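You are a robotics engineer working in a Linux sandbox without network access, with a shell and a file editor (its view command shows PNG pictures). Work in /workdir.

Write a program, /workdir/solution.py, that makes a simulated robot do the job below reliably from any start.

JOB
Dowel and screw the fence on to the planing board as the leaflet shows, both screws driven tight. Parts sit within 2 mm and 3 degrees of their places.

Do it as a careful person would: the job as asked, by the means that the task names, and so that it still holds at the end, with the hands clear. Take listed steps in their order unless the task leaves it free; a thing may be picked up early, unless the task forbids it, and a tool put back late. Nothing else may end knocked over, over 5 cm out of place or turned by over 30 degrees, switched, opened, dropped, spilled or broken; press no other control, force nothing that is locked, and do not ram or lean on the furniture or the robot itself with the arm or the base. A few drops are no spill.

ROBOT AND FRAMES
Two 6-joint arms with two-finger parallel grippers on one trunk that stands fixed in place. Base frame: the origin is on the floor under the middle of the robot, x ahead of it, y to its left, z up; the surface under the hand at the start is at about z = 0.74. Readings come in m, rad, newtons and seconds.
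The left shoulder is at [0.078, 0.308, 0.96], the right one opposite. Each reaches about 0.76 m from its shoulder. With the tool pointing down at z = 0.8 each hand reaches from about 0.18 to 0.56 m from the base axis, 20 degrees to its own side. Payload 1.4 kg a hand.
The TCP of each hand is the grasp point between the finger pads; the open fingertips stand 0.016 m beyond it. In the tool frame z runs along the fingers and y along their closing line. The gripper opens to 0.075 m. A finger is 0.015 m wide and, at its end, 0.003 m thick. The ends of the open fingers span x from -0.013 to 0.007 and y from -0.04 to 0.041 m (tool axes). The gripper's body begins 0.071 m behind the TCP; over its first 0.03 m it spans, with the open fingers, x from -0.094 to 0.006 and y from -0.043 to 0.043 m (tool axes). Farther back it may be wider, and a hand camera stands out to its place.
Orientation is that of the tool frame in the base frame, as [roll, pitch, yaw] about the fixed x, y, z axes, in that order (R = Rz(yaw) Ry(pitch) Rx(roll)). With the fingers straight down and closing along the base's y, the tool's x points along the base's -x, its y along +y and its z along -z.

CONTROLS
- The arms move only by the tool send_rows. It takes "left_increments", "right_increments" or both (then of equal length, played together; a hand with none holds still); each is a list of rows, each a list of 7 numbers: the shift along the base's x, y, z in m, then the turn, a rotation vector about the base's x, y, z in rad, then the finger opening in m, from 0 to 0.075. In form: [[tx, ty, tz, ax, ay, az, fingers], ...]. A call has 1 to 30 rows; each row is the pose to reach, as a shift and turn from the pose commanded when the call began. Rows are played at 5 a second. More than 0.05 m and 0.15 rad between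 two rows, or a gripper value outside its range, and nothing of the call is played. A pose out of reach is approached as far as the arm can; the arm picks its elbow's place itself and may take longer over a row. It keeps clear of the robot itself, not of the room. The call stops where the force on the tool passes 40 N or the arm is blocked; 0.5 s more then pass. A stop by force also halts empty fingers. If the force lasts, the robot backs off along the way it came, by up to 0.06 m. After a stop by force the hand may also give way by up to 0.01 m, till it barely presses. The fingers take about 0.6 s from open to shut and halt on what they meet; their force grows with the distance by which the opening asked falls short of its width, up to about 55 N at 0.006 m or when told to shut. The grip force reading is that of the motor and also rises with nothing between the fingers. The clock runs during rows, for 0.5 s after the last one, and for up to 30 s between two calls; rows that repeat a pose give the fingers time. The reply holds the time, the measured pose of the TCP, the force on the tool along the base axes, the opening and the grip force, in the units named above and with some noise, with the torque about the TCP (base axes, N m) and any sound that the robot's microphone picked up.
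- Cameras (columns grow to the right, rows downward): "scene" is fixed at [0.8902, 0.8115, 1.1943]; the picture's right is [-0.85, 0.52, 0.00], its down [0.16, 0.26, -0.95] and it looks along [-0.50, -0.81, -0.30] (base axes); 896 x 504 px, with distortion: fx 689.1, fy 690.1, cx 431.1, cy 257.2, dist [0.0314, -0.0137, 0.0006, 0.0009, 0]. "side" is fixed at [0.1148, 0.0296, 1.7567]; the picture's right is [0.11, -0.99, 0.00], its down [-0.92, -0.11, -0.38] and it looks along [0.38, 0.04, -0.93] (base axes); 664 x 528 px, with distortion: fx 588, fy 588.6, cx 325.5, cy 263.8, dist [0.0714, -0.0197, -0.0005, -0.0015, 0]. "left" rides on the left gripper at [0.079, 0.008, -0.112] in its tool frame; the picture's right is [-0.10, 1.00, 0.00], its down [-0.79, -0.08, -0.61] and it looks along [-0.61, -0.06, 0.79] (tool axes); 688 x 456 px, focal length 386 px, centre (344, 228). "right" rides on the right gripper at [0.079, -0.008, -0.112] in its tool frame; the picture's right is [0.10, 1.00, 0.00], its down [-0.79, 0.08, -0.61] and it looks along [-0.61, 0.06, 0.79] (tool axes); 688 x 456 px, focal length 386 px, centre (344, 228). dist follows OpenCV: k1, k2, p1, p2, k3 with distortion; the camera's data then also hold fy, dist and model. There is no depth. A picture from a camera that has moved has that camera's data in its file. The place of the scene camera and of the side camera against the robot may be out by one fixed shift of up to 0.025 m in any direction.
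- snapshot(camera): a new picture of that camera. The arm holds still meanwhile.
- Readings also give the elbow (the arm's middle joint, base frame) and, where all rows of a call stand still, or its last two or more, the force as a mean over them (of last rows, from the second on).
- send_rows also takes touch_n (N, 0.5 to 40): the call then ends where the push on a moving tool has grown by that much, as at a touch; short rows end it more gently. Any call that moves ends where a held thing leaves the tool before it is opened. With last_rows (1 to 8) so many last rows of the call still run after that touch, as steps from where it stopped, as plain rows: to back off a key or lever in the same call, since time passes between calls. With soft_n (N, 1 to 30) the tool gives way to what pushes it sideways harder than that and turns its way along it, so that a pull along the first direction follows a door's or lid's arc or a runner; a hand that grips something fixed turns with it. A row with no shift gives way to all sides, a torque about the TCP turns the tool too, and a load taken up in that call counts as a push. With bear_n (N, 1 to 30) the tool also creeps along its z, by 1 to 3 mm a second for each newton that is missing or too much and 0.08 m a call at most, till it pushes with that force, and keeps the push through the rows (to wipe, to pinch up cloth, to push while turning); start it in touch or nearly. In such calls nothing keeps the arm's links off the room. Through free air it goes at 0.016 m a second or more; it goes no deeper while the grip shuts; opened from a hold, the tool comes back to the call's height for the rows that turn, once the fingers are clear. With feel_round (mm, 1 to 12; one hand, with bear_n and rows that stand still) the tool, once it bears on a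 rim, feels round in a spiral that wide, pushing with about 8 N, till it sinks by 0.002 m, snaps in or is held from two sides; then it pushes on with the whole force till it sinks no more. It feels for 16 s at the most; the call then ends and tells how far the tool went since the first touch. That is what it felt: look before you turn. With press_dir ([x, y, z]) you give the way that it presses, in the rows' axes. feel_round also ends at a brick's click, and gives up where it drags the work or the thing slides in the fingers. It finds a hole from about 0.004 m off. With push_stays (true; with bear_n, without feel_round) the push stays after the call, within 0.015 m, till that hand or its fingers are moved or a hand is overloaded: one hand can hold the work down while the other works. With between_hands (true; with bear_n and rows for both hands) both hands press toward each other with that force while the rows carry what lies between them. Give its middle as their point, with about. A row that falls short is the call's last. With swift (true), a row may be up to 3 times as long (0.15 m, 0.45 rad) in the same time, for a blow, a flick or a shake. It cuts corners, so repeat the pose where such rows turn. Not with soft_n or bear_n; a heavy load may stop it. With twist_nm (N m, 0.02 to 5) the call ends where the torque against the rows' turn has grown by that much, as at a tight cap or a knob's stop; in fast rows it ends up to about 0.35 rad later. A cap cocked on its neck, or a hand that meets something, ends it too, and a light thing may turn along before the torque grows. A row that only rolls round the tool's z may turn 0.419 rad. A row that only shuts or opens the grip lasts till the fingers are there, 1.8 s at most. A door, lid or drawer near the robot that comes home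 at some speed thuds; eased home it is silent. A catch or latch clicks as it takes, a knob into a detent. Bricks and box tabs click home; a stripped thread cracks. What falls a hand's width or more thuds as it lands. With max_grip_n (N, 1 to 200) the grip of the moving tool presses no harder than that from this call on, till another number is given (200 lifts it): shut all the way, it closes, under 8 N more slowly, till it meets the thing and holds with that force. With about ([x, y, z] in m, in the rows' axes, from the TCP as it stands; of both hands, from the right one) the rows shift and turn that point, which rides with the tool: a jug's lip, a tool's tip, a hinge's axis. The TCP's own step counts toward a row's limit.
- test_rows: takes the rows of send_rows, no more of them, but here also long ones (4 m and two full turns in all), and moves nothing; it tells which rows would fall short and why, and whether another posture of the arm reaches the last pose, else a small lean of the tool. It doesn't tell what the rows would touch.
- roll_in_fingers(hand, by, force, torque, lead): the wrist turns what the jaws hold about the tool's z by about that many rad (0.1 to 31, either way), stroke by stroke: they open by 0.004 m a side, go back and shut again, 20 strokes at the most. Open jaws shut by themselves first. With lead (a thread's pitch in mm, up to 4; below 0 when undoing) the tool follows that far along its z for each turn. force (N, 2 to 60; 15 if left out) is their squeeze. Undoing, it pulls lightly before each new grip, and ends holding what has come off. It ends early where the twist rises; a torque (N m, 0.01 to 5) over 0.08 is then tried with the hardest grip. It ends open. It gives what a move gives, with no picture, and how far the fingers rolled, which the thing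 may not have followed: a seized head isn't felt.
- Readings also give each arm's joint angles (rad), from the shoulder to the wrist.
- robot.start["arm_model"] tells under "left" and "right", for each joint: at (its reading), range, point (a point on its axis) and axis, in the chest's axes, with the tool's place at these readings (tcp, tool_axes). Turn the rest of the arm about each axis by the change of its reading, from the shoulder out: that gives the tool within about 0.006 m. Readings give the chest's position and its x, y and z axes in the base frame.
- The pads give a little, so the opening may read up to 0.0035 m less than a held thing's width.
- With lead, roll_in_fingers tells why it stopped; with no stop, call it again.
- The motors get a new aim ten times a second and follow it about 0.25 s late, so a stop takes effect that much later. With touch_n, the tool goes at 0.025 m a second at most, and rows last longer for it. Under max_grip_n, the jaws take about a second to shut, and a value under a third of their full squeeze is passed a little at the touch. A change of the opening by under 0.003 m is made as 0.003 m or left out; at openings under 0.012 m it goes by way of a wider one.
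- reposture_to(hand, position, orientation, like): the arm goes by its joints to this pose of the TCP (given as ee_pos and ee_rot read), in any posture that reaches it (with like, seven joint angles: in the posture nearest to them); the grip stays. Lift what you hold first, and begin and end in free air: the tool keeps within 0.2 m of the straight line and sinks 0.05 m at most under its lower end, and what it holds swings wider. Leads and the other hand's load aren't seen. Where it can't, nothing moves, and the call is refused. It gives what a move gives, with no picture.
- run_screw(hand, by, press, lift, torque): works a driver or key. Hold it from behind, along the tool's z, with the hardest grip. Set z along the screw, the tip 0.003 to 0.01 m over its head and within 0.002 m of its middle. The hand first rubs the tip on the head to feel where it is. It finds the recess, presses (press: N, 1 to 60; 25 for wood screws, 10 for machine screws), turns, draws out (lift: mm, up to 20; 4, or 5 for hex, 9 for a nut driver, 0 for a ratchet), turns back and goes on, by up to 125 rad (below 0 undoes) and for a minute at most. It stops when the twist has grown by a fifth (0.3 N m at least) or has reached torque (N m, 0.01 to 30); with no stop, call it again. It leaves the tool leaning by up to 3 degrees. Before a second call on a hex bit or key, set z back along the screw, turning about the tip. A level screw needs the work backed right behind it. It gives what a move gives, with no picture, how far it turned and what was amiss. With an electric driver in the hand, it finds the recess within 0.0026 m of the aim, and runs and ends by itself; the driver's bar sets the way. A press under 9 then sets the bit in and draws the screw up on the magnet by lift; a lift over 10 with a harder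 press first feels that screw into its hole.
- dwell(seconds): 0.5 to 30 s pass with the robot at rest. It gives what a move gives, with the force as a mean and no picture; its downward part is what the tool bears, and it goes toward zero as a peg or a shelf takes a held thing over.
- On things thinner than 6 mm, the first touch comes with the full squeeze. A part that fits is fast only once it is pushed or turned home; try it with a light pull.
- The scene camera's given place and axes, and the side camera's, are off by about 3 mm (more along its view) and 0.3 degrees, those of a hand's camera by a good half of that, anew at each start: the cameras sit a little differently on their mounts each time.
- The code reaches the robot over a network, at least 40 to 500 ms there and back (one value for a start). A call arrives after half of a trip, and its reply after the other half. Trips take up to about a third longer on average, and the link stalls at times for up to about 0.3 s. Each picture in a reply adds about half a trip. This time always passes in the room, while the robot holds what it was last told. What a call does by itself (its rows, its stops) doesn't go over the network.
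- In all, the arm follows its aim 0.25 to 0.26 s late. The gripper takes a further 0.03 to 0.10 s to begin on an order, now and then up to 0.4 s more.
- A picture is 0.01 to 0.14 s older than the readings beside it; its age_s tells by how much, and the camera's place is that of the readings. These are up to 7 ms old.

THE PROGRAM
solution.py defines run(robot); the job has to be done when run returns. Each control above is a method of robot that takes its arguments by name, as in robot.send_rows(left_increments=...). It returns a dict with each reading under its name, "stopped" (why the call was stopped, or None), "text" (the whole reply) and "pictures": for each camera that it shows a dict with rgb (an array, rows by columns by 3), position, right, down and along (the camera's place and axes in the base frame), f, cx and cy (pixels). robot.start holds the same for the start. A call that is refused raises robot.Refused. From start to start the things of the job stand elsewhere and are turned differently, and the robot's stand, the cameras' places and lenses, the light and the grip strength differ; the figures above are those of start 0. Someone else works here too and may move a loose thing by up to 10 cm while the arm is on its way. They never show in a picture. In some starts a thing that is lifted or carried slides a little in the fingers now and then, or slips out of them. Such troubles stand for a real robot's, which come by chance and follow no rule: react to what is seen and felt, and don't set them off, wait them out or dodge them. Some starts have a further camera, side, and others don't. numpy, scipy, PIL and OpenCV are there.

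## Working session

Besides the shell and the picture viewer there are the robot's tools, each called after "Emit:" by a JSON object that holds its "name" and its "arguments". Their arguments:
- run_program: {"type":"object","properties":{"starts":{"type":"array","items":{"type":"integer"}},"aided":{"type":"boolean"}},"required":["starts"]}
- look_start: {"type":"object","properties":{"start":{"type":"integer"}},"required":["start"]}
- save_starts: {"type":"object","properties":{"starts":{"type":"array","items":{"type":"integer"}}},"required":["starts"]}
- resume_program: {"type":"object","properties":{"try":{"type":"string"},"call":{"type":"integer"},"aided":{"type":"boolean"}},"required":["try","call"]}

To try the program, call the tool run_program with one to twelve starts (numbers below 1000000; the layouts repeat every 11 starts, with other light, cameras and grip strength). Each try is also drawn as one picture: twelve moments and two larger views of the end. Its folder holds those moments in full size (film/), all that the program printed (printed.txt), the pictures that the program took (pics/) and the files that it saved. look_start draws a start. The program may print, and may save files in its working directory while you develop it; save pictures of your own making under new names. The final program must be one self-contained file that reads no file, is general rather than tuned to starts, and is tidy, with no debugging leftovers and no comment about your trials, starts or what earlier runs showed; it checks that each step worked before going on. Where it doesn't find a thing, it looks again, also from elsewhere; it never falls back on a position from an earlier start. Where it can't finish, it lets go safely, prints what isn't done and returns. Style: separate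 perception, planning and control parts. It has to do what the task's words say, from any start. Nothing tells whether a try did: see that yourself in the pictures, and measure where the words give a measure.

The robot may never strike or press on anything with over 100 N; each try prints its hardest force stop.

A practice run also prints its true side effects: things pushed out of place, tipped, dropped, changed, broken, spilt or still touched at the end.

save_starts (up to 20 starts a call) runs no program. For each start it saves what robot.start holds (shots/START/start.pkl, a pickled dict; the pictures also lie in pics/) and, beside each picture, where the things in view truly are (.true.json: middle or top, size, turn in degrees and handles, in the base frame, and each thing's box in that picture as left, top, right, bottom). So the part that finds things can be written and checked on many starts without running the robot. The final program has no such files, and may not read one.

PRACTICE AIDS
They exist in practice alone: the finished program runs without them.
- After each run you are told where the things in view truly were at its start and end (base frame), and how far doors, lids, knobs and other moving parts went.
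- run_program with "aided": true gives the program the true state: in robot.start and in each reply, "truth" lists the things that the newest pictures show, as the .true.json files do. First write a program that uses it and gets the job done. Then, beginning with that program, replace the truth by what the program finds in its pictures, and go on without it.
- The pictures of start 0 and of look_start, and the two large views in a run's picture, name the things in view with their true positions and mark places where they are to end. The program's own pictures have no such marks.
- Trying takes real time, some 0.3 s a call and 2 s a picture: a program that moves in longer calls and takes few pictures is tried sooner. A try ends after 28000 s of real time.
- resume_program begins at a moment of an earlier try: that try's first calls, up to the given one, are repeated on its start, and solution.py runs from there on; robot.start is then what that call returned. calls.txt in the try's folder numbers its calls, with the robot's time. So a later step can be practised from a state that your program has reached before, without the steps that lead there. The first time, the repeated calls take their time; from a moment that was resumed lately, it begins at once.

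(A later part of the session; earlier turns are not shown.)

View /workdir/v/m.png

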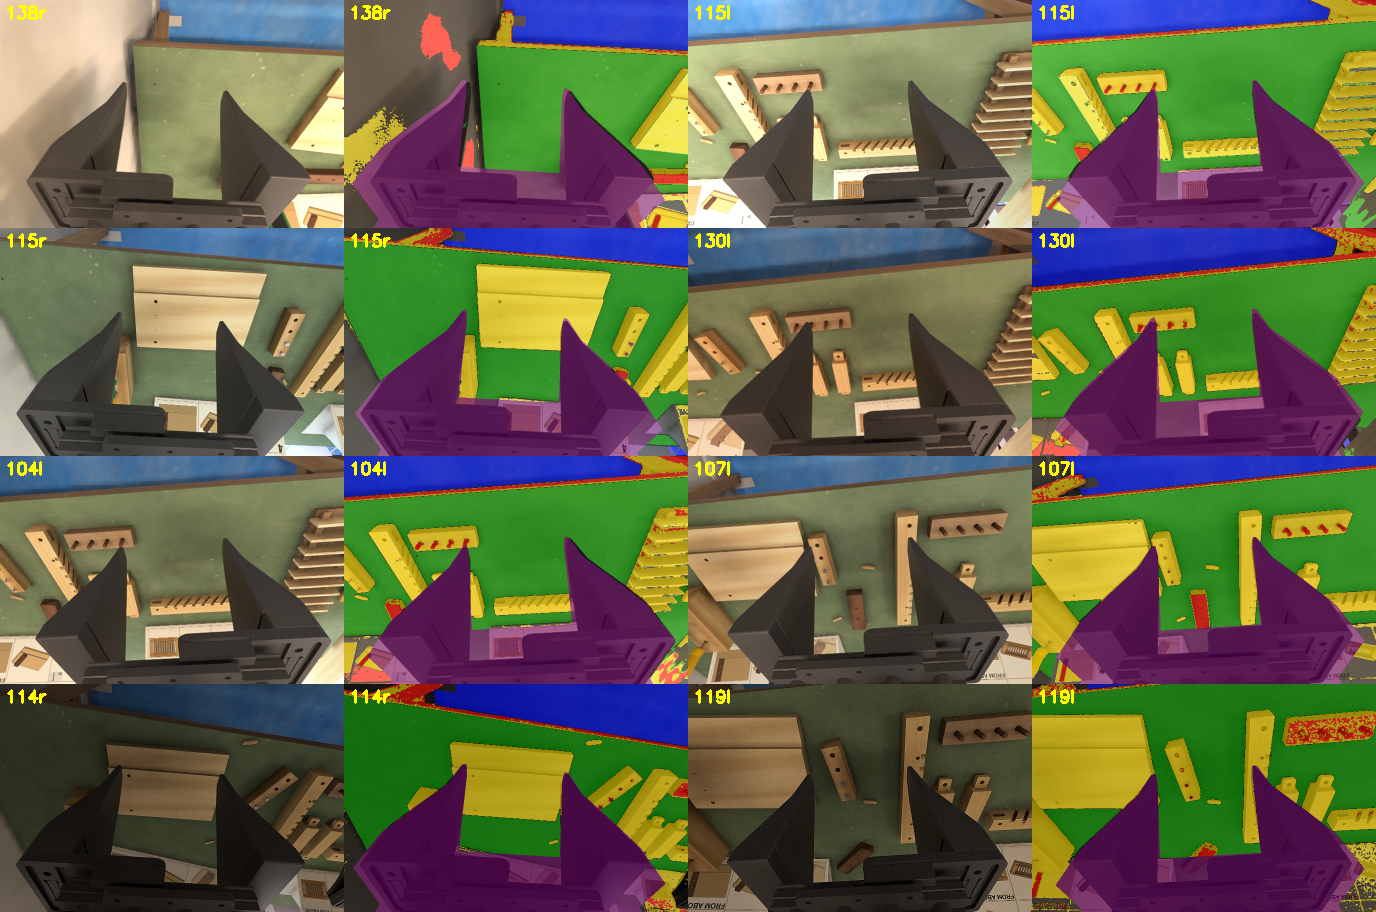

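```bash
cd /workdir; wc -l src/*; cat src/00_head.py src/20_view.py
```

```text
   154 src/00_head.py
   218 src/10_arm.py
   360 src/20_view.py
   354 src/22_things.py
   167 src/24_scene.py
   352 src/30_plan.py
   215 src/40_hand.py
   230 src/45_crew.py
   618 src/50_job.py
  2668 total
"""Dowel and screw the fence on to the planing board.

The file has five parts: geometry, the arm's model, perception, planning and
control. The steps of the job follow at the end.
"""
import collections
import functools
import itertools

import cv2
import numpy as np
from scipy import ndimage
from scipy.optimize import least_squares
from scipy.spatial.transform import Rotation

DEG = np.pi / 180
UP = np.array([0.0, 0.0, 1.0])
TABLE = 0.74
HOVER = 0.035


class Trouble(Exception):
    """A step did not work out."""


class DeadEnd(Trouble):
    """A step did not work out, and trying again won't help."""


# =============================================================================
# Geometry
# =============================================================================

def rot_x(a):
    c, s = np.cos(a), np.sin(a)
    return np.array([[1, 0, 0], [0, c, -s], [0, s, c]])


def rot_y(a):
    c, s = np.cos(a), np.sin(a)
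    return np.array([[c, 0, s], [0, 1, 0], [-s, 0, c]])


def rot_z(a):
    c, s = np.cos(a), np.sin(a)
    return np.array([[c, -s, 0], [s, c, 0], [0, 0, 1]])


def rot_exp(vector):
    return cv2.Rodrigues(np.array(vector, float))[0]


def rot_log(matrix):
    return Rotation.from_matrix(matrix).as_rotvec()


def pose(rotation=np.eye(3), place=(0, 0, 0)):
    out = np.eye(4)
    out[:3, :3] = rotation
    out[:3, 3] = place
    return out


def flat_pose(x, y, yaw, z=TABLE):
    return pose(rot_z(yaw), (x, y, z))


def inverse(frame):
    return pose(frame[:3, :3].T, -frame[:3, :3].T @ frame[:3, 3])


def apply(frame, points):
    return np.asarray(points, float) @ frame[:3, :3].T + frame[:3, 3]


def twist_exp(twist):
    return pose(rot_exp(twist[3:]), twist[:3])


def twist_log(frame):
    return np.r_[frame[:3, 3], rot_log(frame[:3, :3])]


def shifted(frame, shift):
    return pose(frame[:3, :3], frame[:3, 3] + shift)


def raised(frame, height):
    return shifted(frame, UP * height)


def difference(a, b):
    """The shift and the turn, in the base's axes, that take pose b to pose a."""
    return np.r_[a[:3, 3] - b[:3, 3], rot_log(a[:3, :3] @ b[:3, :3].T)]


def moved(frame, change):
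    return pose(rot_exp(change[3:]) @ frame[:3, :3], frame[:3, 3] + change[:3])


def blend(a, b, share):
    turn = rot_exp(share * rot_log(b[:3, :3] @ a[:3, :3].T))
    return pose(turn @ a[:3, :3], a[:3, 3] + share * (b[:3, 3] - a[:3, 3]))


def gap(a, b):
    """Distance and angle between two poses."""
    return norm(a[:3, 3] - b[:3, 3]), norm(rot_log(a[:3, :3] @ b[:3, :3].T))


def yaw_of(frame):
    return np.arctan2(frame[1, 0], frame[0, 0])


def wrap(angle, period=2 * np.pi):
    return (angle + period / 2) % period - period / 2


def norm(vector):
    return float(np.linalg.norm(vector))


def unit(vectors):
    vectors = np.asarray(vectors, float)
    return vectors / (np.linalg.norm(vectors, axis=-1, keepdims=True) + 1e-12)


def turn_between(a, b):
    """The least rotation that takes direction a to direction b."""
    axis = np.cross(a, b)
    return rot_exp(unit(axis) * np.arctan2(norm(axis), np.dot(a, b)))


def turn_about(point, rotation):
    """The motion that turns things about a point."""
    return pose(rotation, point - rotation @ point)


def adjoint(frame):
    """Takes a twist about the frame's origin and axes into the parent frame."""
    rotation = frame[:3, :3]
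    lever = np.cross(frame[:3, 3], rotation.T).T
    return np.block([[rotation, lever], [np.zeros((3, 3)), rotation]])


def spread(shift, turn):
    """Covariance of a twist, from standard deviations in m and rad."""
    return np.diag(np.r_[np.ones(3) * shift, np.ones(3) * turn] ** 2)


def aim(yaw, tilt=0.0, side=0.0):
    """Tool orientation: fingers down, swung forward along yaw by tilt and to its left by side."""
    return rot_z(yaw) @ rot_x(side) @ rot_y(-tilt) @ np.diag([-1.0, 1.0, -1.0])


# =============================================================================
# Perception: pictures, and fitting the edges of known shapes to them
# =============================================================================

def sample(image, pixels):
    """Bilinear lookup at an array of (column, row) pairs."""
    pixels = np.asarray(pixels, np.float32)
    flat = pixels.reshape(-1, 2)
    padded = np.zeros((-(-len(flat) // 1024) * 1024 or 1024, 2), np.float32)
    padded[:len(flat)] = flat
    found = cv2.remap(image, padded.reshape(-1, 1024, 2), None, cv2.INTER_LINEAR, borderMode=cv2.BORDER_REPLICATE)
    return found.reshape((-1,) + image.shape[2:])[:len(flat)].reshape(pixels.shape[:-1] + image.shape[2:])


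def grow(mask, pixels):
    disc = cv2.getStructuringElement(cv2.MORPH_ELLIPSE, (2 * pixels + 1, 2 * pixels + 1))
    return cv2.dilate(mask.astype(np.uint8), disc) > 0


class View:
    """A hand camera's picture, with its colours told apart and the camera's calibrated pose."""

    def __init__(self, picture, read, posture, opening, calibration):
        self.side, self.posture, self.opening, self.calibration = posture.side, posture, opening, calibration
        self.rgb = picture["rgb"].astype(np.float32)
        self.linear = (self.rgb / 255) ** 2.2
        self.focal = picture["f"]
        self.centre = np.array([picture["cx"], picture["cy"]]) - 0.5
        self.size = np.array(self.rgb.shape[1::-1])
        u, _, v = np.linalg.svd(np.c_[picture["right"], picture["down"], picture["along"]])
        self.given_mount = inverse(read) @ pose(u @ v, picture["position"])
        self.update()
        self.gripper = self._gripper_mask()
        self.hidden = grow(self.gripper, 5)
        self._classify()

    def update(self):
        """Takes over the latest calibration."""
        self.tool = self.calibration.true(self.posture)
        self.mount = self.calibration.mount(self.side, self.given_mount)
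        self.camera = self.tool @ self.mount

    def pixels(self, in_camera):
        return self.focal * in_camera[..., :2] / np.maximum(in_camera[..., 2:], 1e-3) + self.centre

    def project(self, points):
        return self.pixels(apply(inverse(self.camera), points))

    def project_held(self, in_tool):
        return self.pixels(apply(inverse(self.mount), in_tool))

    def rays(self, pixels):
        flat = (np.asarray(pixels, float) - self.centre) / self.focal
        return unit(np.concatenate([flat, np.ones_like(flat[..., :1])], -1)) @ self.camera[:3, :3].T

    def on_level(self, pixels, height):
        """The points at that height which the pixels show."""
        rays = self.rays(pixels)
        return self.camera[:3, 3] + rays * ((height - self.camera[2, 3]) / np.minimum(rays[..., 2:], -1e-3))

    def shows(self, pixels, border=3):
        inside = np.all((pixels >= border) & (pixels <= self.size - 1 - border), -1)
        return inside & (sample(self.hidden.astype(np.float32), pixels) < 0.5)

    def outline(self, pixels):
        """Mask of the convex hull of some pixels."""
        mask = np.zeros(self.rgb.shape[:2], np.uint8)
        corners = np.round(np.clip(np.reshape(pixels, (-1, 2)), -4000, 4000)).astype(np.int32)
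        cv2.fillConvexPoly(mask, cv2.convexHull(corners), 1)
        return mask > 0

    def _gripper_mask(self):
        mask = self.outline(self.project_held(list(itertools.product((-0.094, FINGER_NEAR), (-0.046, 0.046), (-0.09, PALM)))))
        for sign in (-1, 1):
            for slab in zip(FINGER, FINGER[1:]):
                corners = [(x, sign * (self.opening / 2 + y), z)
                           for z, thick, far in slab for x in (far, FINGER_NEAR) for y in (0, thick)]
                mask |= self.outline(self.project_held(corners))
        return mask

    def _classify(self):
        """Colours as log ratios against the bench's green, which takes out the camera's cast."""
        smooth = cv2.GaussianBlur(self.rgb, (0, 0), 0.9) + 4
        red, blue = np.log(smooth[..., 0] / smooth[..., 1]), np.log(smooth[..., 2] / smooth[..., 1])
        palm = self.project_held(np.mgrid[0.006:0.007:1, -0.03:0.03:30j, -0.08:-0.072:6j].reshape(3, -1).T)
        guess = (np.array([np.median(sample(red, palm)) - 0.17, np.median(sample(blue, palm)) - 0.23]),
                 3 * np.median(sample(smooth[..., 1].copy(), palm)))
        green, level = self.calibration.bench_colours.get(self.side, guess)
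        for _ in range(5):
            near = (np.hypot(red - green[0], blue - green[1]) < 0.08) & ~self.hidden
            if near.sum() > 1500:
                green = np.array([red[near].mean(), blue[near].mean()])
                level = np.median(smooth[..., 1][near])
        if near.sum() > 40000 and self.tool[2, 2] < -0.95:
            self.calibration.bench_colours.setdefault(self.side, (green, level))
        self.red, self.blue = red - green[0], blue - green[1]
        self.light = np.log(smooth[..., 1] / level)
        burnt = (smooth > 252) & (smooth[..., 2:] < 235)  # Birch is the brightest thing, and its red is clipped first.
        self.red[burnt[..., 0]], self.blue[burnt[..., 1]] = 0.24, 0.05
        seen = ~self.gripper
        self.bench = seen & (np.abs(self.red) < 0.11) & (self.blue < 0.16) & (self.blue > -0.3)
        self.floor = seen & (self.blue > 0.4) & (self.red < 0.1)
        self.bare = self.bench | self.floor
        self.walnut = seen & (self.red + 0.85 * self.blue > 0.355) & (self.red > 0.19) & (self.blue < 0.31)
        self.walnut &= (self.red > 0.27) | (self.light > -0.35)  # Its sheen is greyish, but not dark.
        self.timber = self.walnut | (seen & (self.red > 0.16) & (self.blue < 0.2))
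        self.wood = self.timber & ~self.walnut
        self.steel = seen & (self.blue > 0.09) & (self.red > 0.05) & (self.red - self.blue < 0.16) & (self.light > -0.55)
        self.green = seen & (self.red < -0.3) & (self.blue < 0.1)


class Shape:
    """Points along the sharp edges of a solid. Each has the normal of the face it bounds and a way out of that face."""

    def __init__(self):
        self.points, self.normals, self.outward = (np.zeros((0, 3)) for _ in range(3))
        self.rim = np.zeros(0, bool)
        self.sharp = True

    def _add(self, points, normal, outward, rim):
        self.points = np.r_[self.points, points]
        self.normals = np.r_[self.normals, np.broadcast_to(normal, points.shape)]
        self.outward = np.r_[self.outward, np.broadcast_to(outward, points.shape)]
        self.rim = np.r_[self.rim, np.full(len(points), rim)]

    def edge(self, a, b, normal, outward, pitch=0.005):
        count = max(3, int(norm(np.subtract(b, a)) / pitch))
        share = (np.arange(count)[:, None] + 0.5) / count
        self._add(np.add(a, share * np.subtract(b, a)), normal, outward, False)

    def face(self, low, high, normal, pitch=0.005, skip=()):
        """The four edges of an axis-parallel face."""
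        axes = [k for k in range(3) if normal[k] == 0]
        for across, along in (axes, axes[::-1]):
            for sign, level in ((-1, low[across]), (1, high[across])):
                a, b, outward = np.array(low, float), np.array(high, float), np.eye(3)[across] * sign
                a[across] = b[across] = level
                if not any(np.allclose(outward, way) for way in skip):
                    self.edge(a, b, normal, outward, pitch)

    def creases(self, eye):
        """Which points lie between two faces that the eye sees."""
        return self.sharp & (np.sum(unit(eye - self.points) * self.outward, 1) > 0.2)

    def hole(self, centre, radius, count=12):
        angles = np.arange(count) * 2 * np.pi / count
        ring = np.c_[np.cos(angles), np.sin(angles), np.zeros(count)]
        self._add(np.add(centre, radius * ring), UP, -ring, True)

    @classmethod
    def box(cls, size, holes=(), pitch=0.004):
        """A box that stands on the origin, with holes (x, radius) along the middle of its top."""
        shape = cls()
        x, y, z = size * (0.5, 0.5, 1)
        shape.face((-x, -y, z), (x, y, z), UP, pitch)
        for sign in (-1, 1):
            shape.face((sign * x, -y, 0), (sign * x, y, z), (sign, 0, 0), 2 * pitch, skip=[UP])
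            shape.face((-x, sign * y, 0), (x, sign * y, z), (0, sign, 0), 2 * pitch, skip=[UP])
        for along, radius in holes:
            shape.hole((along, 0, z), radius)
        return shape

    @classmethod
    def rod(cls, eye, radius, length):
        """The outline of a round rod along x, as an eye at that place sees it."""
        shape, axis = cls(), np.array([1.0, 0, 0])
        shape.sharp = False
        toward = unit(eye * (0, 1, 1))
        side = np.cross(axis, toward)
        angles = np.linspace(-1, 1, 5)[:, None]
        for sign in (-1, 1):
            half = axis * (length / 2 - 0.001)
            shape.edge(sign * radius * side - half, sign * radius * side + half, toward, sign * side, 0.002)
            ring = np.cos(angles) * toward + np.sin(angles) * side
            end = sign * axis * (length / 2 - 0.0004)
            if sign * unit(eye - end)[0] > 0.1:
                shape._add(end - radius * ring, sign * axis, -ring, False)
            else:
                shape._add(end + radius * ring, ring, sign * axis, False)
        return shape


class Fit:
    """A shape's pose in the tool frame, and how well the picture bears it out."""

    def __init__(self, view, in_tool, information, expected, matched, scatter):
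        self.in_tool, self.information, self.world = in_tool, information, view.tool @ in_tool
        self.expected, self.matched, self.scatter = expected, matched, scatter
        self.share = matched / max(expected, 1)
        self.score = matched * self.share


def find_edges(view, pixels, across, reach, inside, outside):
    """Looks along each normal for the step from an inside to an outside mask; gives its offset and whether it was found."""
    steps = np.arange(-reach - 3, reach + 3.01, 0.5)
    line = pixels[:, None] + steps[None, :, None] * across[:, None]
    along = across[:, None, ::-1] * [1, -1]
    colour = sum(sample(view.linear, line + k * along) for k in (-1, 0, 1)) / 3
    change = colour[:, 2:] - colour[:, :-2]
    root = np.sqrt(colour + 1e-3)
    strength = np.linalg.norm(root[:, 2:] - root[:, :-2], axis=-1)
    peak = np.zeros_like(strength, bool)
    peak[:, 5:-5] = (strength[:, 5:-5] >= strength[:, 4:-6]) & (strength[:, 5:-5] >= strength[:, 6:-4])
    middle = line[:, 1:-1]
    peak &= sample(inside, middle - 2.2 * across[:, None]) > 0.5
    peak &= sample(outside, middle + 2.2 * across[:, None]) > 0.5
    score = peak * np.minimum(strength, 0.15) * np.exp(-0.5 * (steps[1:-1] / reach) ** 2)
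    best, rows = np.clip(np.argmax(score, 1), 4, score.shape[1] - 5), np.arange(len(pixels))
    window = change[rows[:, None], best[:, None] + np.arange(-4, 5)]
    weights = np.einsum("nkc,nc->nk", window, unit(window[:, 4]))
    weights = np.maximum(weights - 0.35 * weights[:, 4:5], 0)
    weights[:, 5:] *= np.cumprod(weights[:, 5:] > 0, 1)
    weights[:, 3::-1] *= np.cumprod(weights[:, 3::-1] > 0, 1)
    offset = steps[1:-1][best] + 0.5 * (weights @ np.arange(-4, 5)) / (weights.sum(1) + 1e-12)
    return offset, (score[rows, best] > 0) & (strength[rows, best] > 0.018)


def fit_shape(view, shape, in_tool, covariance, inside, outside=None, reaches=(8, 5, 3, 2, 2), covered=None, wary=False):
    """Refines a shape's pose in the tool frame from its edges, with a Gaussian prior on a twist about the TCP.

    A wary fit at first leaves out the edges along a face that shows as a mere sliver, as they pass for the outline.
    """
    prior, start = np.linalg.inv(covariance), in_tool
    to_camera = inverse(view.mount)
    inside = inside.astype(np.float32)
    outside = np.ones_like(inside) if outside is None else outside.astype(np.float32)
    anything = np.ones_like(inside)
    for reach in reaches:
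        frame = to_camera @ in_tool
        points = apply(frame, shape.points)
        normals, outward = shape.normals @ frame[:3, :3].T, shape.outward @ frame[:3, :3].T
        pixels = view.pixels(points)
        tangent = unit(view.pixels(points + 1e-4 * np.cross(normals, outward)) - pixels)
        across = tangent[:, ::-1] * [1, -1]
        across *= np.sign(np.sum((view.pixels(points + 1e-4 * outward) - pixels) * across, 1))[:, None]
        use = (np.sum(unit(points) * normals, 1) < -0.08) & (points[:, 2] > 0.03) & view.shows(pixels)
        if reach > 3:
            beside = -np.sum(unit(points) * outward, 1)
            use &= ~shape.rim & ~(wary & (beside > 0.06) & (beside < 0.2))
        if covered is not None:
            use &= sample(covered.astype(np.float32), pixels) < 0.5
        if use.sum() < 6:
            return Fit(view, start, np.zeros((6, 6)), int(use.sum()), 0, 9.0)
        crease = shape.creases(apply(inverse(frame), np.zeros(3)))
        pixels, across, kind = pixels[use], across[use], np.where(shape.rim, 2, crease)[use]
        offset, found = np.zeros(len(kind)), np.zeros(len(kind), bool)
        for index in np.unique(kind):
            some = kind == index
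            beyond = (outside, inside, anything)[index]
            offset[some], found[some] = find_edges(view, pixels[some], across[some], reach, inside, beyond)
        edges = pixels + offset[:, None] * across
        found &= view.shows(edges)
        for _ in range(3):
            held = apply(in_tool, shape.points[use])
            seen = apply(to_camera, held)
            miss = np.sum((view.pixels(seen) - edges) * across, 1)
            pull = np.c_[across, -np.sum(across * seen[:, :2], 1) / seen[:, 2]] * (view.focal / seen[:, 2:]) @ to_camera[:3, :3]
            jacobian = np.c_[pull, np.cross(held, pull)]
            weight = found / (1 + (miss / (0.25 * reach)) ** 2) / 0.5 ** 2
            information = jacobian.T @ (jacobian * weight[:, None])
            gradient = jacobian.T @ (weight * miss) + prior @ twist_log(in_tool @ inverse(start))
            in_tool = twist_exp(-np.linalg.solve(information + prior, gradient)) @ in_tool
    good = found & (np.abs(miss) < 0.9)
    fit = Fit(view, in_tool, information, int(use.sum()), int(good.sum()), np.median(np.abs(miss[found])) if found.any() else 9.0)
    fit.edges, fit.good = edges, good
    return fit


def align_roughly(view, shape, in_tool, covariance, evidence, margin):
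    """Cross-entropy search for the pose at which the outline has evidence inside it and none outside."""
    random = np.random.default_rng(0)
    to_camera, mean, prior = inverse(view.mount), np.zeros(6), np.linalg.inv(covariance)
    eye = apply(inverse(in_tool), view.mount[:3, 3])
    keep = np.flatnonzero(~shape.rim & ~shape.creases(eye) & (np.sum((eye - shape.points) * shape.normals, 1) > 0))[::2]
    scale = view.focal / norm(eye)
    for band in np.geomspace(margin, 0.003, 7):
        blurred = cv2.GaussianBlur(evidence.astype(np.float32), (0, 0), 0.4 * band * scale)
        blurred[[0, -1]] = blurred[:, [0, -1]] = 0
        twists = random.multivariate_normal(mean, covariance, 500)
        turns = Rotation.from_rotvec(twists[:, 3:]).as_matrix()
        score = -0.5 * np.einsum("ni,ij,nj->n", twists, prior, twists)
        for sign in (1, -1):
            points = apply(in_tool, shape.points[keep] - sign * band * shape.outward[keep])
            placed = points @ turns.transpose(0, 2, 1) + twists[:, None, :3]
            score += sign * sample(blurred, view.pixels(apply(to_camera, placed))).sum(1)
        best = twists[np.argsort(-score)[:35]]
        mean, covariance = best.mean(0), 1.4 * np.cov(best.T) + 1e-12 * np.eye(6)
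    return twist_exp(mean) @ in_tool


def lying(view, frame, shift, turn, doubt=1.0):
    """Covariance, in the tool frame, of a thing that lies flat: it may have slid and turned, and the arm has its doubt."""
    lever = adjoint(inverse(view.tool) @ frame)
    slide = spread((shift, shift, 0), (0, 0, turn))
    return lever @ slide @ lever.T + spread(0.0015 * doubt, 0.3 * DEG * doubt)


def locate(view, shape, frame, covariance, inside, evidence, covered=None):
    """The best fit of a shape near a pose in the base frame."""
    in_tool, fits = inverse(view.tool) @ frame, []
    for margin, wary in ((0, False), (0, True), (0.008, False), (0.02, False)):
        rough = align_roughly(view, shape, in_tool, covariance, evidence, margin) if margin else in_tool
        fits.append(fit_shape(view, shape, rough, covariance, inside, covered=covered, wary=wary))
        if fits[-1].share > 0.93:
            break
    return max(fits, key=lambda fit: fit.score)


class Plan:
    """A grid over the bench, seen from above: rows run along x, columns along y."""

    CELL = 0.0025
    CORNER = np.array([0.15, -0.6])
    SHAPE = (320, 460)

    @classmethod
    def places(cls, cells):
        return cls.CORNER + cls.CELL * np.asarray(cells)

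    @classmethod
    def cells(cls, points):
        return (np.asarray(points)[..., :2] - cls.CORNER) / cls.CELL

    @classmethod
    def warp(cls, view, image, height):
        """What an image of the view shows on the level at that height; zero where it shows nothing."""
        level = np.array([[0, cls.CELL, cls.CORNER[0]], [cls.CELL, 0, cls.CORNER[1]], [0, 0, height], [0, 0, 1]])
        lens = np.array([[view.focal, 0, view.centre[0]], [0, view.focal, view.centre[1]], [0, 0, 1]])
        matrix = lens @ inverse(view.camera)[:3] @ level
        rows, columns = np.ogrid[:cls.SHAPE[0], :cls.SHAPE[1]]
        ahead = matrix[2, 0] * columns + matrix[2, 1] * rows + matrix[2, 2] > 0.02
        return ahead * cv2.warpPerspective(image.astype(np.float32), matrix, cls.SHAPE[::-1],
                                           flags=cv2.INTER_LINEAR | cv2.WARP_INVERSE_MAP)

    @classmethod
    def footprint(cls, frame, size):
        corners = apply(frame, np.array([(-1, -1, 0), (1, -1, 0), (1, 1, 0), (-1, 1, 0)]) * size / 2)
        mask = np.zeros(cls.SHAPE, np.uint8)
        cv2.fillConvexPoly(mask, np.round(16 * cls.cells(corners)[:, ::-1]).astype(np.int32), 1, shift=4)
        return mask > 0


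def search_box(views, votes, size, count, height=TABLE):
    """The likeliest places for a box that lies at that height. Votes gives a view's pixels for (1) and against (-1)."""
    levels = [Plan.warp(view, votes(view), height + size[2]) for view in views]
    against = np.min(levels, 0)
    evidence = np.where(against < -0.5, against, np.max(levels, 0))[::2, ::2].astype(np.float32)
    cell, ring = 2 * Plan.CELL, 0.015
    half = int((np.hypot(*size[:2]) / 2 + 2 * ring) / cell)
    grid = np.stack(np.mgrid[-half:half + 1, -half:half + 1], -1) * cell
    yaws, scores = np.arange(-90, 90, 4) * DEG, []
    for yaw in yaws:
        outside = np.max(np.abs(grid @ rot_z(yaw)[:2, :2]) - size[:2] / 2, -1)
        inner, outer = outside < 0, (outside > 0) & (outside < ring)
        scores.append(cv2.filter2D(evidence, -1, inner / inner.sum() - 0.5 * outer / outer.sum(), borderType=cv2.BORDER_CONSTANT))
    best, turn = np.max(scores, 0), np.argmax(scores, 0)
    peaks = np.argwhere((best == ndimage.maximum_filter(best, 7)) & (best > 0.4))
    peaks = sorted(map(tuple, peaks), key=lambda peak: -best[peak])[:count]
    return [flat_pose(*Plan.places(2 * np.array(peak)), yaws[turn[peak]], height) for peak in peaks]
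```

```bash
cd /workdir; cat src/40_hand.py src/45_crew.py
```

```text
# =============================================================================
# Control: one arm
# =============================================================================

class Link:
    """The robot's calls, with the latest readings kept."""

    def __init__(self, robot):
        self.robot = robot
        self.readings = dict(robot.start)
        self.clicks = 0

    def call(self, name, **arguments):
        try:
            reply = getattr(self.robot, name)(**arguments)
        except self.robot.Refused as refusal:
            raise Trouble(f"the robot refused a call: {refusal}") from refusal
        self.readings.update(reply)
        self.clicks += "click" in reply.get("heard", "")
        if "heard" in reply: note("heard", reply["heard"])
        return reply


class Hand:
    """Moves one tool. Goals are true poses in the base frame; the calibration turns them into readings."""

    STIFFNESS = np.array([80.0, 80.0, 80.0, 10.0, 10.0, 10.0])
    FRICTION = np.array([0.15, 0.36, 0.3, 0.3, 0.22, 0.25]) * DEG
    TRIM = np.array([0.02, 0.03, 0.03, 0.05, 0.05, 0.05])
    LEAD = np.array([0.088, 15.6 * DEG])  # With its command farther ahead than this, the arm counts as blocked.

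    def __init__(self, link, side, kinematics, calibration):
        self.link, self.side, self.arm, self.calibration = link, side, kinematics, calibration
        self.command, self.adrift = self.read, False
        self.joints = self.arm.joints(self.read)
        self.asked = min(self.opening, 0.075)
        self.slack, self.trim = np.zeros(6), np.zeros(6)
        self.weight, self.push = [], []
        self.held, self.cargo = None, np.zeros((0, 3))

    def _reading(self, name):
        return self.link.readings[f"{self.side}_{name}"]

    @property
    def read(self):
        return pose(Rotation.from_euler("xyz", self._reading("ee_rot")).as_matrix(), self._reading("ee_pos"))

    @property
    def opening(self):
        return self._reading("grip_width")

    @property
    def posture(self):
        return Posture(self.side, self.joints, self.slack, self.weight + self.push)

    @property
    def tool(self):
        return self.calibration.true(self.posture)

    def look(self):
        picture = self.link.call("snapshot", camera=self.side)["pictures"][self.side]
        self._track([])
        return View(picture, self.read, self.posture, self.opening, self.calibration)

    def _track(self, passed):
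        """Follows each joint through its play: the link trails the motor."""
        for joints in [self.arm.joints(tool) for tool in passed + [self.read]]:
            self.slack = np.clip(self.slack - (joints - self.joints), -Calibration.PLAY, Calibration.PLAY)
            self.joints = joints

    def play(self, commands, opening=None, **options):
        """Sends commanded poses as rows. If they are cut short, the command is taken from the readings."""
        if opening is not None:
            self.asked = opening
        while commands:
            rows = [[*difference(command, self.command), self.asked] for command in commands[:30]]
            count = next((k for k, row in enumerate(rows) if norm(row[3:6]) > 2.4), len(rows))
            reply = self.link.call("send_rows", **{f"{self.side}_increments": np.array(rows[:count]).tolist()}, **options)
            if reply["stopped"] or "out of reach" in reply["text"]:
                self._track([])
                self.command, self.push, self.trim, self.adrift = self.read, [], np.zeros(6), True
                if "left the tool" in reply["text"]:
                    self.unload()
                raise Trouble(f"the {self.side} arm's move was cut short ({reply['stopped'] or 'out of reach'})")
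            self._track([] if self.push else commands[:count][:-3])
            self.command, commands = commands[count - 1], commands[count:]

    def _command_for(self, goal, sense=np.zeros(6)):
        """The command that holds the tool at the goal. The joints are springs; those that turn in some sense trail by their friction."""
        loads = self.weight + self.push
        slack = self.slack - sense * Calibration.PLAY - np.abs(sense) * self.slack
        q = self.calibration.joints(self.side, goal, slack, loads)
        q = q + self.trim + sense * self.FRICTION - self.arm.load_torques(q, loads) / self.STIFFNESS
        q[2] = max(q[2], self.arm.straight)
        return self.arm.forward(np.clip(q, self.arm.low + 0.01, self.arm.high - 0.01))

    @staticmethod
    def _paced(path, step, turn):
        """Rows along a dense path, easing in and out."""
        cost = np.r_[0, np.cumsum([max(d / step, a / turn) + 1e-9 for d, a in map(gap, path, path[1:])])]
        count = int(np.ceil(cost[-1] + min(2.0, cost[-1])))
        speed = np.minimum(1, np.minimum(np.arange(count) + 0.7, np.arange(count)[::-1] + 0.3) / 2)
        marks = np.interp(np.cumsum(speed) / speed.sum() * cost[-1], cost, np.arange(len(path)))
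        pieces = np.minimum(marks.astype(int), len(path) - 2)
        return [blend(path[k], path[k + 1], mark - k) for k, mark in zip(pieces, marks)]

    def follow(self, goals, opening=None, step=0.035, turn=0.125):
        """Runs through a dense path of true poses."""
        self.trim = np.zeros(6)
        self.play(self._paced([self.command] + [self._command_for(goal) for goal in goals], step, turn), opening)

    def _lacking(self, goal):
        return self.calibration.joints(self.side, goal, self.slack, self.weight) - self.joints

    def line(self, goal, opening=None, step=0.015):
        """Straight to the goal, through free air."""
        sense = np.clip(self._lacking(goal) / (0.08 * DEG), -1, 1)
        path = [self.command, self._command_for(self.tool, sense), self._command_for(goal, sense)]
        self.play(self._paced(path, step, 0.08), opening)

    def miss(self, goal, points):
        """How far points of the tool are from where the goal has them; height counts less."""
        return np.linalg.norm((apply(goal, points) - apply(self.tool, points)) * (1, 1, 0.4), axis=-1).max()

    def settle(self, goal, within, points=((0, 0, 0),), tries=8):
        """Goes to the goal and corrects until the readings put these points of the tool there."""
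        for _ in range(tries):
            if self.miss(goal, points) < within and gap(self.tool, goal)[1] < 0.4 * DEG + 4 * within:
                return
            self.line(goal)
            self.trim = np.clip(self.trim + 0.35 * self._lacking(goal), -self.TRIM, self.TRIM)

    def height(self, goal, point):
        """How high a point of the tool is over where the goal has it."""
        return apply(self.tool, point)[2] - apply(goal, point)[2]

    def press(self, goal, point, forces, hold=0):
        """Pushes a point of the tool, which is in touch, down with rising force, keeping it over the goal. Gives its height."""
        for force in forces:
            height = self.height(goal, point)
            for share in np.arange(1, 0, -0.04):
                self.push = [(UP * force * share, point)]
                command = self._command_for(raised(goal, height - 0.001))
                if np.all(gap(command, self.read) < self.LEAD):
                    break
            rows = self._paced([self.command, command], 0.015, 0.08)
            self.play(rows + rows[-1:] * hold)
        return self.height(goal, point)

    def touch(self, goal, point, above, within, force):
        """Comes down on a point of the tool from that far above the goal and bears on it lightly. Gives its height."""
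        self.settle(raised(goal, above + 0.006), 0.004, [point])
        self.settle(raised(goal, above), within, [point])
        self.line(raised(goal, -0.003), step=0.005)
        return self.press(goal, point, [force])

    def feel(self, goal, point, highest, within):
        """The height over the goal of what lies under a point of the tool, which is known to be no higher than that."""
        self.settle(raised(goal, highest + 0.004), within, [point])
        self.line(raised(goal, highest - 0.004), step=0.005)
        for _ in range(3):
            height = self.height(goal, point)
            self.line(raised(goal, height - 0.004), step=0.005)
            if self.height(goal, point) > height - 0.0012:
                break
        return self.press(goal, point, [3])

    def sink(self, goal, point, depth):
        """Lets a point down to that depth under the goal in small steps. It gives up as soon as the point lags or strays."""
        sense = np.clip(self._lacking(raised(goal, -0.012)) / (0.3 * DEG), -1, 1)
        for level in np.arange(self.height(goal, point), -depth - 0.004, -0.0013)[1:]:
            self.play([self._command_for(raised(goal, level), sense)])
            error = apply(self.tool, point) - apply(goal, point)
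            if error[2] < -depth:
                return True
            if error[2] > level + 0.0024 or norm(error[:2]) > 0.0018 - 0.5 * min(0, error[2] + 0.003):
                break
        note("sink", mm(level), mm(error))
        return False

    def shove(self, goal, point, force):
        """A short, firm push of a point that bears at the goal, so that it has no time to wander. Tells whether it ran through."""
        light, bearing, self.push = self.command, self.push, [(UP * force, point)]
        firm, self.push = self._command_for(goal), bearing
        count = int(np.ceil(max(np.divide(gap(light, firm), (0.14, 0.42)))))
        ramp = [blend(light, firm, k / count) for k in range(count + 1)]
        try:
            self.play(ramp[1:] + ramp[::-1], swift=True)
        except Trouble:
            return False
        return True

    def ease(self):
        """Takes the push off, staying where the tool is."""
        if self.push:
            tool, self.push = self.tool, []
            self.play(self._paced([self.command, self._command_for(tool)], 0.02, 0.08))

    def lift(self, height, opening=None, step=0.015):
        """Straight up from where the tool is. After a stop, the readings in free air tell anew what is commanded."""
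        self.ease()
        before = self.joints
        self.line(raised(self.tool, height + 0.018 * self.adrift), opening, step)
        if self.adrift:
            sense = np.clip((self.joints - before) / (0.3 * DEG), -1, 1)
            self.command, self.adrift = self._command_for(self.tool, sense), False

    def unload(self):
        self.held, self.cargo, self.weight = None, np.zeros((0, 3)), []

    def grip(self, opening):
        self.play([self.command] * 4, opening)
        return self.opening


# =============================================================================
# Control: both arms at the bench
# =============================================================================

def patch(near, far, right, left, height=TABLE):
    """Points spread over a rectangle."""
    return np.array(list(itertools.product(np.linspace(near, far, 4), np.linspace(right, left, 4), [height])))


class Crew:
    """Moves that keep clear of things; looking for things, taking them and putting them down."""

    BENCH = {"right": ((0.33, 0.62, -0.32, 0.10), (0.58, 0.80, -0.25, 0.12)),
             "left": ((0.33, 0.60, -0.05, 0.30), (0.55, 0.82, -0.10, 0.30))}

    def __init__(self, robot):
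        self.link = Link(robot)
        arms = {side: Kinematics(robot.start["arm_model"][side], robot.start["chest position"]) for side in ("left", "right")}
        self.calibration = Calibration(arms)
        self.left, self.right = (Hand(self.link, side, arms[side], self.calibration) for side in arms)
        self.scene = Scene(self.calibration)
        self.eyes = {}

    def other(self, hand):
        return self.right if hand is self.left else self.left

    def space(self, hand, without=None):
        return Space(hand, self.scene.heights(without), self.other(hand))

    def spaces(self, without=None):
        """The room that each hand has while the other is parked."""
        heights = self.scene.heights(without)
        return [Space(hand, heights) for hand in (self.right, self.left)]

    def move(self, hand, goal, opening=None, without=None):
        path = self.space(hand, without).route(goal, hand.asked if opening is None else opening)
        if path is None:
            raise Trouble(f"the {hand.side} arm has no clear way")
        hand.follow(path, opening)

    def park(self, hand):
        """Takes a hand aside. The driver, the one load with a weight, stays upright."""
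        x, y, _ = hand.arm.base
        tilt, ahead, height = (62 * DEG, 0.34, 0.29) if hand.weight else (8 * DEG, 0.24, 0.25)
        goal = pose(aim(0, tilt), (x + ahead, y + 0.08 * np.sign(y), TABLE + height))
        if gap(hand.tool, goal)[0] > 0.04:
            self.move(hand, goal)

    def look_at(self, hand, points, distance, turn=0.0, tilt=0.0):
        """A view of the points, with about that turn from the arm's own direction; None if the arm can't get one."""
        self.park(self.other(hand))
        space = self.space(hand)
        goal = space.viewpoint(self.eyes[hand.side], points, distance, space.bearing(np.mean(points, 0)) + turn, tilt)
        path = None if goal is None else space.route(goal, 0)
        if path is None:
            return None
        hand.follow(path, 0)
        return hand.look()

    def find_parts(self):
        if not self.calibration.fingertips and self.scene[FENCE] is None:
            self._first_survey()
        self.scene.need(BLOCK)

    def _first_survey(self):
        """Finds the bed, calibrates both arms on it, and takes stock of the bench."""
        scene, views = self.scene, []

        def look(hand, points, distance, turn=0, tilt=0):
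            view = self.look_at(hand, points, distance, turn * DEG, tilt * DEG)
            if view:
                scene.calibrate(view)
                views.append(view)

        for hand in (self.left, self.right):
            hand.grip(0)
            self.eyes[hand.side] = hand.look()
        near, far = (patch(*area) for area in self.BENCH["right"])
        for hand, turn in ((self.right, 0), (self.right, 40), (self.right, -40), (self.left, 0)):
            if scene[BED] is None:
                look(hand, near, 0.4, turn, -10)
        if scene[BED] is None:
            raise Trouble("the bed is not to be seen")
        look(self.right, patch(0.48, 0.68, -0.48, -0.2, TABLE + 0.07), 0.33, 20, 10)
        scene.take_stock(views, [BLOCK])
        look(self.right, far, 0.4, 0, 15)
        for hand, distance, wanted, angles in ((self.right, 0.25, 5, ((90, -30), (0, 30), (-90, -25), (45, 0), (-45, 0), (0, -20))),
                                               (self.left, 0.32, 2, ((10, -5), (-20, 35), (-30, 10), (30, 15), (0, 20)))):
            for index, (turn, tilt) in enumerate(angles):
                if index < len(angles) - 3 or self.calibration.count(hand.side) < wanted:
                    look(hand, scene.bed_points(), distance, turn, tilt)
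        near, far = (patch(*area) for area in self.BENCH["left"])
        for points, distance, turn, tilt in ((near, 0.33, -60, -20), (near, 0.33, 30, -15), (far, 0.4, 0, 15), (far, 0.4, -50, 5)):
            look(self.left, points, distance, turn, tilt)
        for side in self.eyes:
            own = [view for view in views if view.side == side]
            pixel = find_fingertips(own) if len(own) > 2 else None
            if pixel is not None:
                self.calibration.add_fingertips(own[0], pixel)
        scene.frames[BED.name] = flat_pose(*self.calibration.marks[-1])
        scene.take_stock(views, [FENCE, STAND, BLOCK])

    def survey(self, boxes, attempt, hands=None):
        """Looks the bench over again, each time from another side, and closer at what might be a missing box."""
        hands, turn = hands or (self.left, self.right), (0, 35, -35, 65, -65)[attempt % 5] * DEG
        views = [self.look_at(hand, patch(*area), 0.36, turn, 0) for hand in hands for area in self.BENCH[hand.side][::-1]]
        views = [view for view in views if view]
        for box in self.scene.take_stock(views, [BED, *boxes]):
            likely = [frame for frame in box.guesses(views) if any(box.recognised(view, frame) for view in views)]
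            for frame in [frame for frame in likely if 0.3 < frame[0, 3] < 0.82][:2]:
                hand = min(hands, key=lambda hand: norm(frame[:3, 3] - hand.arm.base))
                view = self.look_at(hand, corners(frame, box.size), 0.3, turn, -10 * DEG)
                fit = view and box.search([view])
                if fit:
                    self.scene.place(box, fit.world)
                    break

    def sight(self, hand, box, distance=0.28, tilt=-10 * DEG):
        """Looks at a box from above, if need be from several sides; gives the view and the box's fit."""
        for turn, farther in ((0, 1), (50 * DEG, 1.3), (-50 * DEG, 1.3)):
            view = self.look_at(hand, corners(self.scene[box], box.size), distance * farther, turn, tilt)
            fit = view and (box.spot(view, self.scene[box]) or box.search([view]))
            if fit:
                self.scene.place(box, fit.world)
                return view, fit
        raise Trouble(f"the {box.name} is not to be seen")

    def measure_twice(self, points, target, measure):
        """What a measure gives in two views of the left camera, whose lines of sight to the target lie well apart."""
        space, used, results = self.space(self.left), [], []
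        outlooks = space.outlooks(self.eyes["left"], points, target)
        for _ in range(7):
            if not outlooks:
                break
            outlook = best_outlook(outlooks, used or outlooks)
            outlooks = [other for other in outlooks if gap(other.tool, outlook.tool)[0] > 0.05]
            path = space.route(outlook.tool, 0)
            if path is not None:
                self.left.follow(path, 0)
                result = measure(self.left.look())
                note("outlook", dg(outlook.way, 0), round(outlook.error, 2), result is not None)
                if result is not None:
                    used.append(outlook)
                    results.append(result)
            if len(results) == 2:
                return results
        raise Trouble("the left camera doesn't find the work")

    def hover(self, grip, without):
        """Brings the open hand over a grip and gives its view from there."""
        self.park(self.other(grip.hand))
        self.move(grip.hand, raised(grip.tool, HOVER), grip.opening, without)
        return grip.hand.look()

    def take(self, grip, thing, skin):
        """Comes down from the hover, shuts on a thing and lifts it. Gives the thing's pose in the tool frame."""
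        hand, corner = grip.hand, lowest_corner(grip.tool[:3, :3])
        if grip.grounded:
            height = hand.touch(grip.tool, corner, 0.006, 0.0012, 1.5 + 4 * abs(grip.tool[2, 1]))
        else:
            hand.settle(raised(grip.tool, 0.014), 0.003, [corner])
            hand.settle(grip.tool, 0.001, [corner])
            height = 0.0
        width = hand.grip(0) if height < 0.006 else 0
        held = centred(inverse(hand.tool) @ raised(thing, height))
        note("take", hand.side, "height", mm(height), "width", mm(width))
        if not grip.holding[0] < width < grip.holding[1]:
            hand.grip(grip.opening)
            hand.lift(HOVER)
            raise Trouble("the grip missed")
        hand.cargo, hand.held = apply(held, skin), held
        hand.lift(HOVER)

    def put(self, hand, place, opening):
        """Sets the held thing down at a place and lets go of it."""
        tool = place @ inverse(hand.held)
        self.move(hand, raised(tool, HOVER))
        height = hand.touch(tool, hand.held[:3, 3], 0.006, 0.003, 1.5)
        note("put", mm(height))
        self.release(hand, opening)

    def nudge(self, nudge, without):
        hand, start = nudge.hand, nudge.path[0]
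        self.park(self.other(hand))
        self.move(hand, raised(start, HOVER), 0, without)
        hand.settle(raised(start, 0.018), 0.002, [FINGER_END])
        hand.settle(start, 0.002, [FINGER_END], tries=3)
        for tool in nudge.path[2:]:
            hand.line(tool, step=0.008)
        hand.line(shifted(nudge.path[-1], start[:3, 3] - nudge.path[1][:3, 3]))
        hand.lift(HOVER)

    def datum(self, hand, goal, aside, depth):
        """How high the fingertips find the bed's top to be, felt beside a goal that is that far above it."""
        beside = shifted(goal, aside * goal[:3, 1] * np.sign(goal[1, 1]) - UP * depth)
        self.move(hand, raised(beside, 0.025), 0)
        height = hand.feel(beside, FINGER_END, 0.003, 0.002)
        note("datum", mm(height))
        hand.lift(depth + 0.02)
        return height

    def free(self, places):
        """After a mishap: takes both hands off the work, and sets what they still hold down at one of the places."""
        for hand in (self.right, self.left):
            if hand.held is not None and hand.opening < 0.002:
                hand.unload()
            if hand.adrift or self.space(hand).clearance(hand.tool, hand.opening, hand.cargo) < 0.015:
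                hand.lift(HOVER)
            if hand.held is not None:
                self.park(self.other(hand))
                space = self.space(hand)
                opening = min(0.075, hand.opening + 0.018)
                fitting = (place for place in both_ways(places) if space.allows(place @ inverse(hand.held), opening))
                self.put(hand, next(fitting, flattened(hand.tool @ hand.held, places[0][2, 3])), opening)

    def withdraw(self):
        """Sets down what is still held, and takes both hands clear of the work."""
        if self.scene[BED] is not None and not self.right.weight:
            self.free(fence_places(self.scene[BED]) if self.scene[FENCE] is None else dowel_places(self.scene[BED]))
        for hand in (self.left, self.right):
            self.park(hand)

    @staticmethod
    def release(hand, opening):
        hand.unload()
        hand.play([hand.command] * 2, min(opening, hand.opening + 0.006))
        hand.grip(opening)
        hand.lift(HOVER)
```

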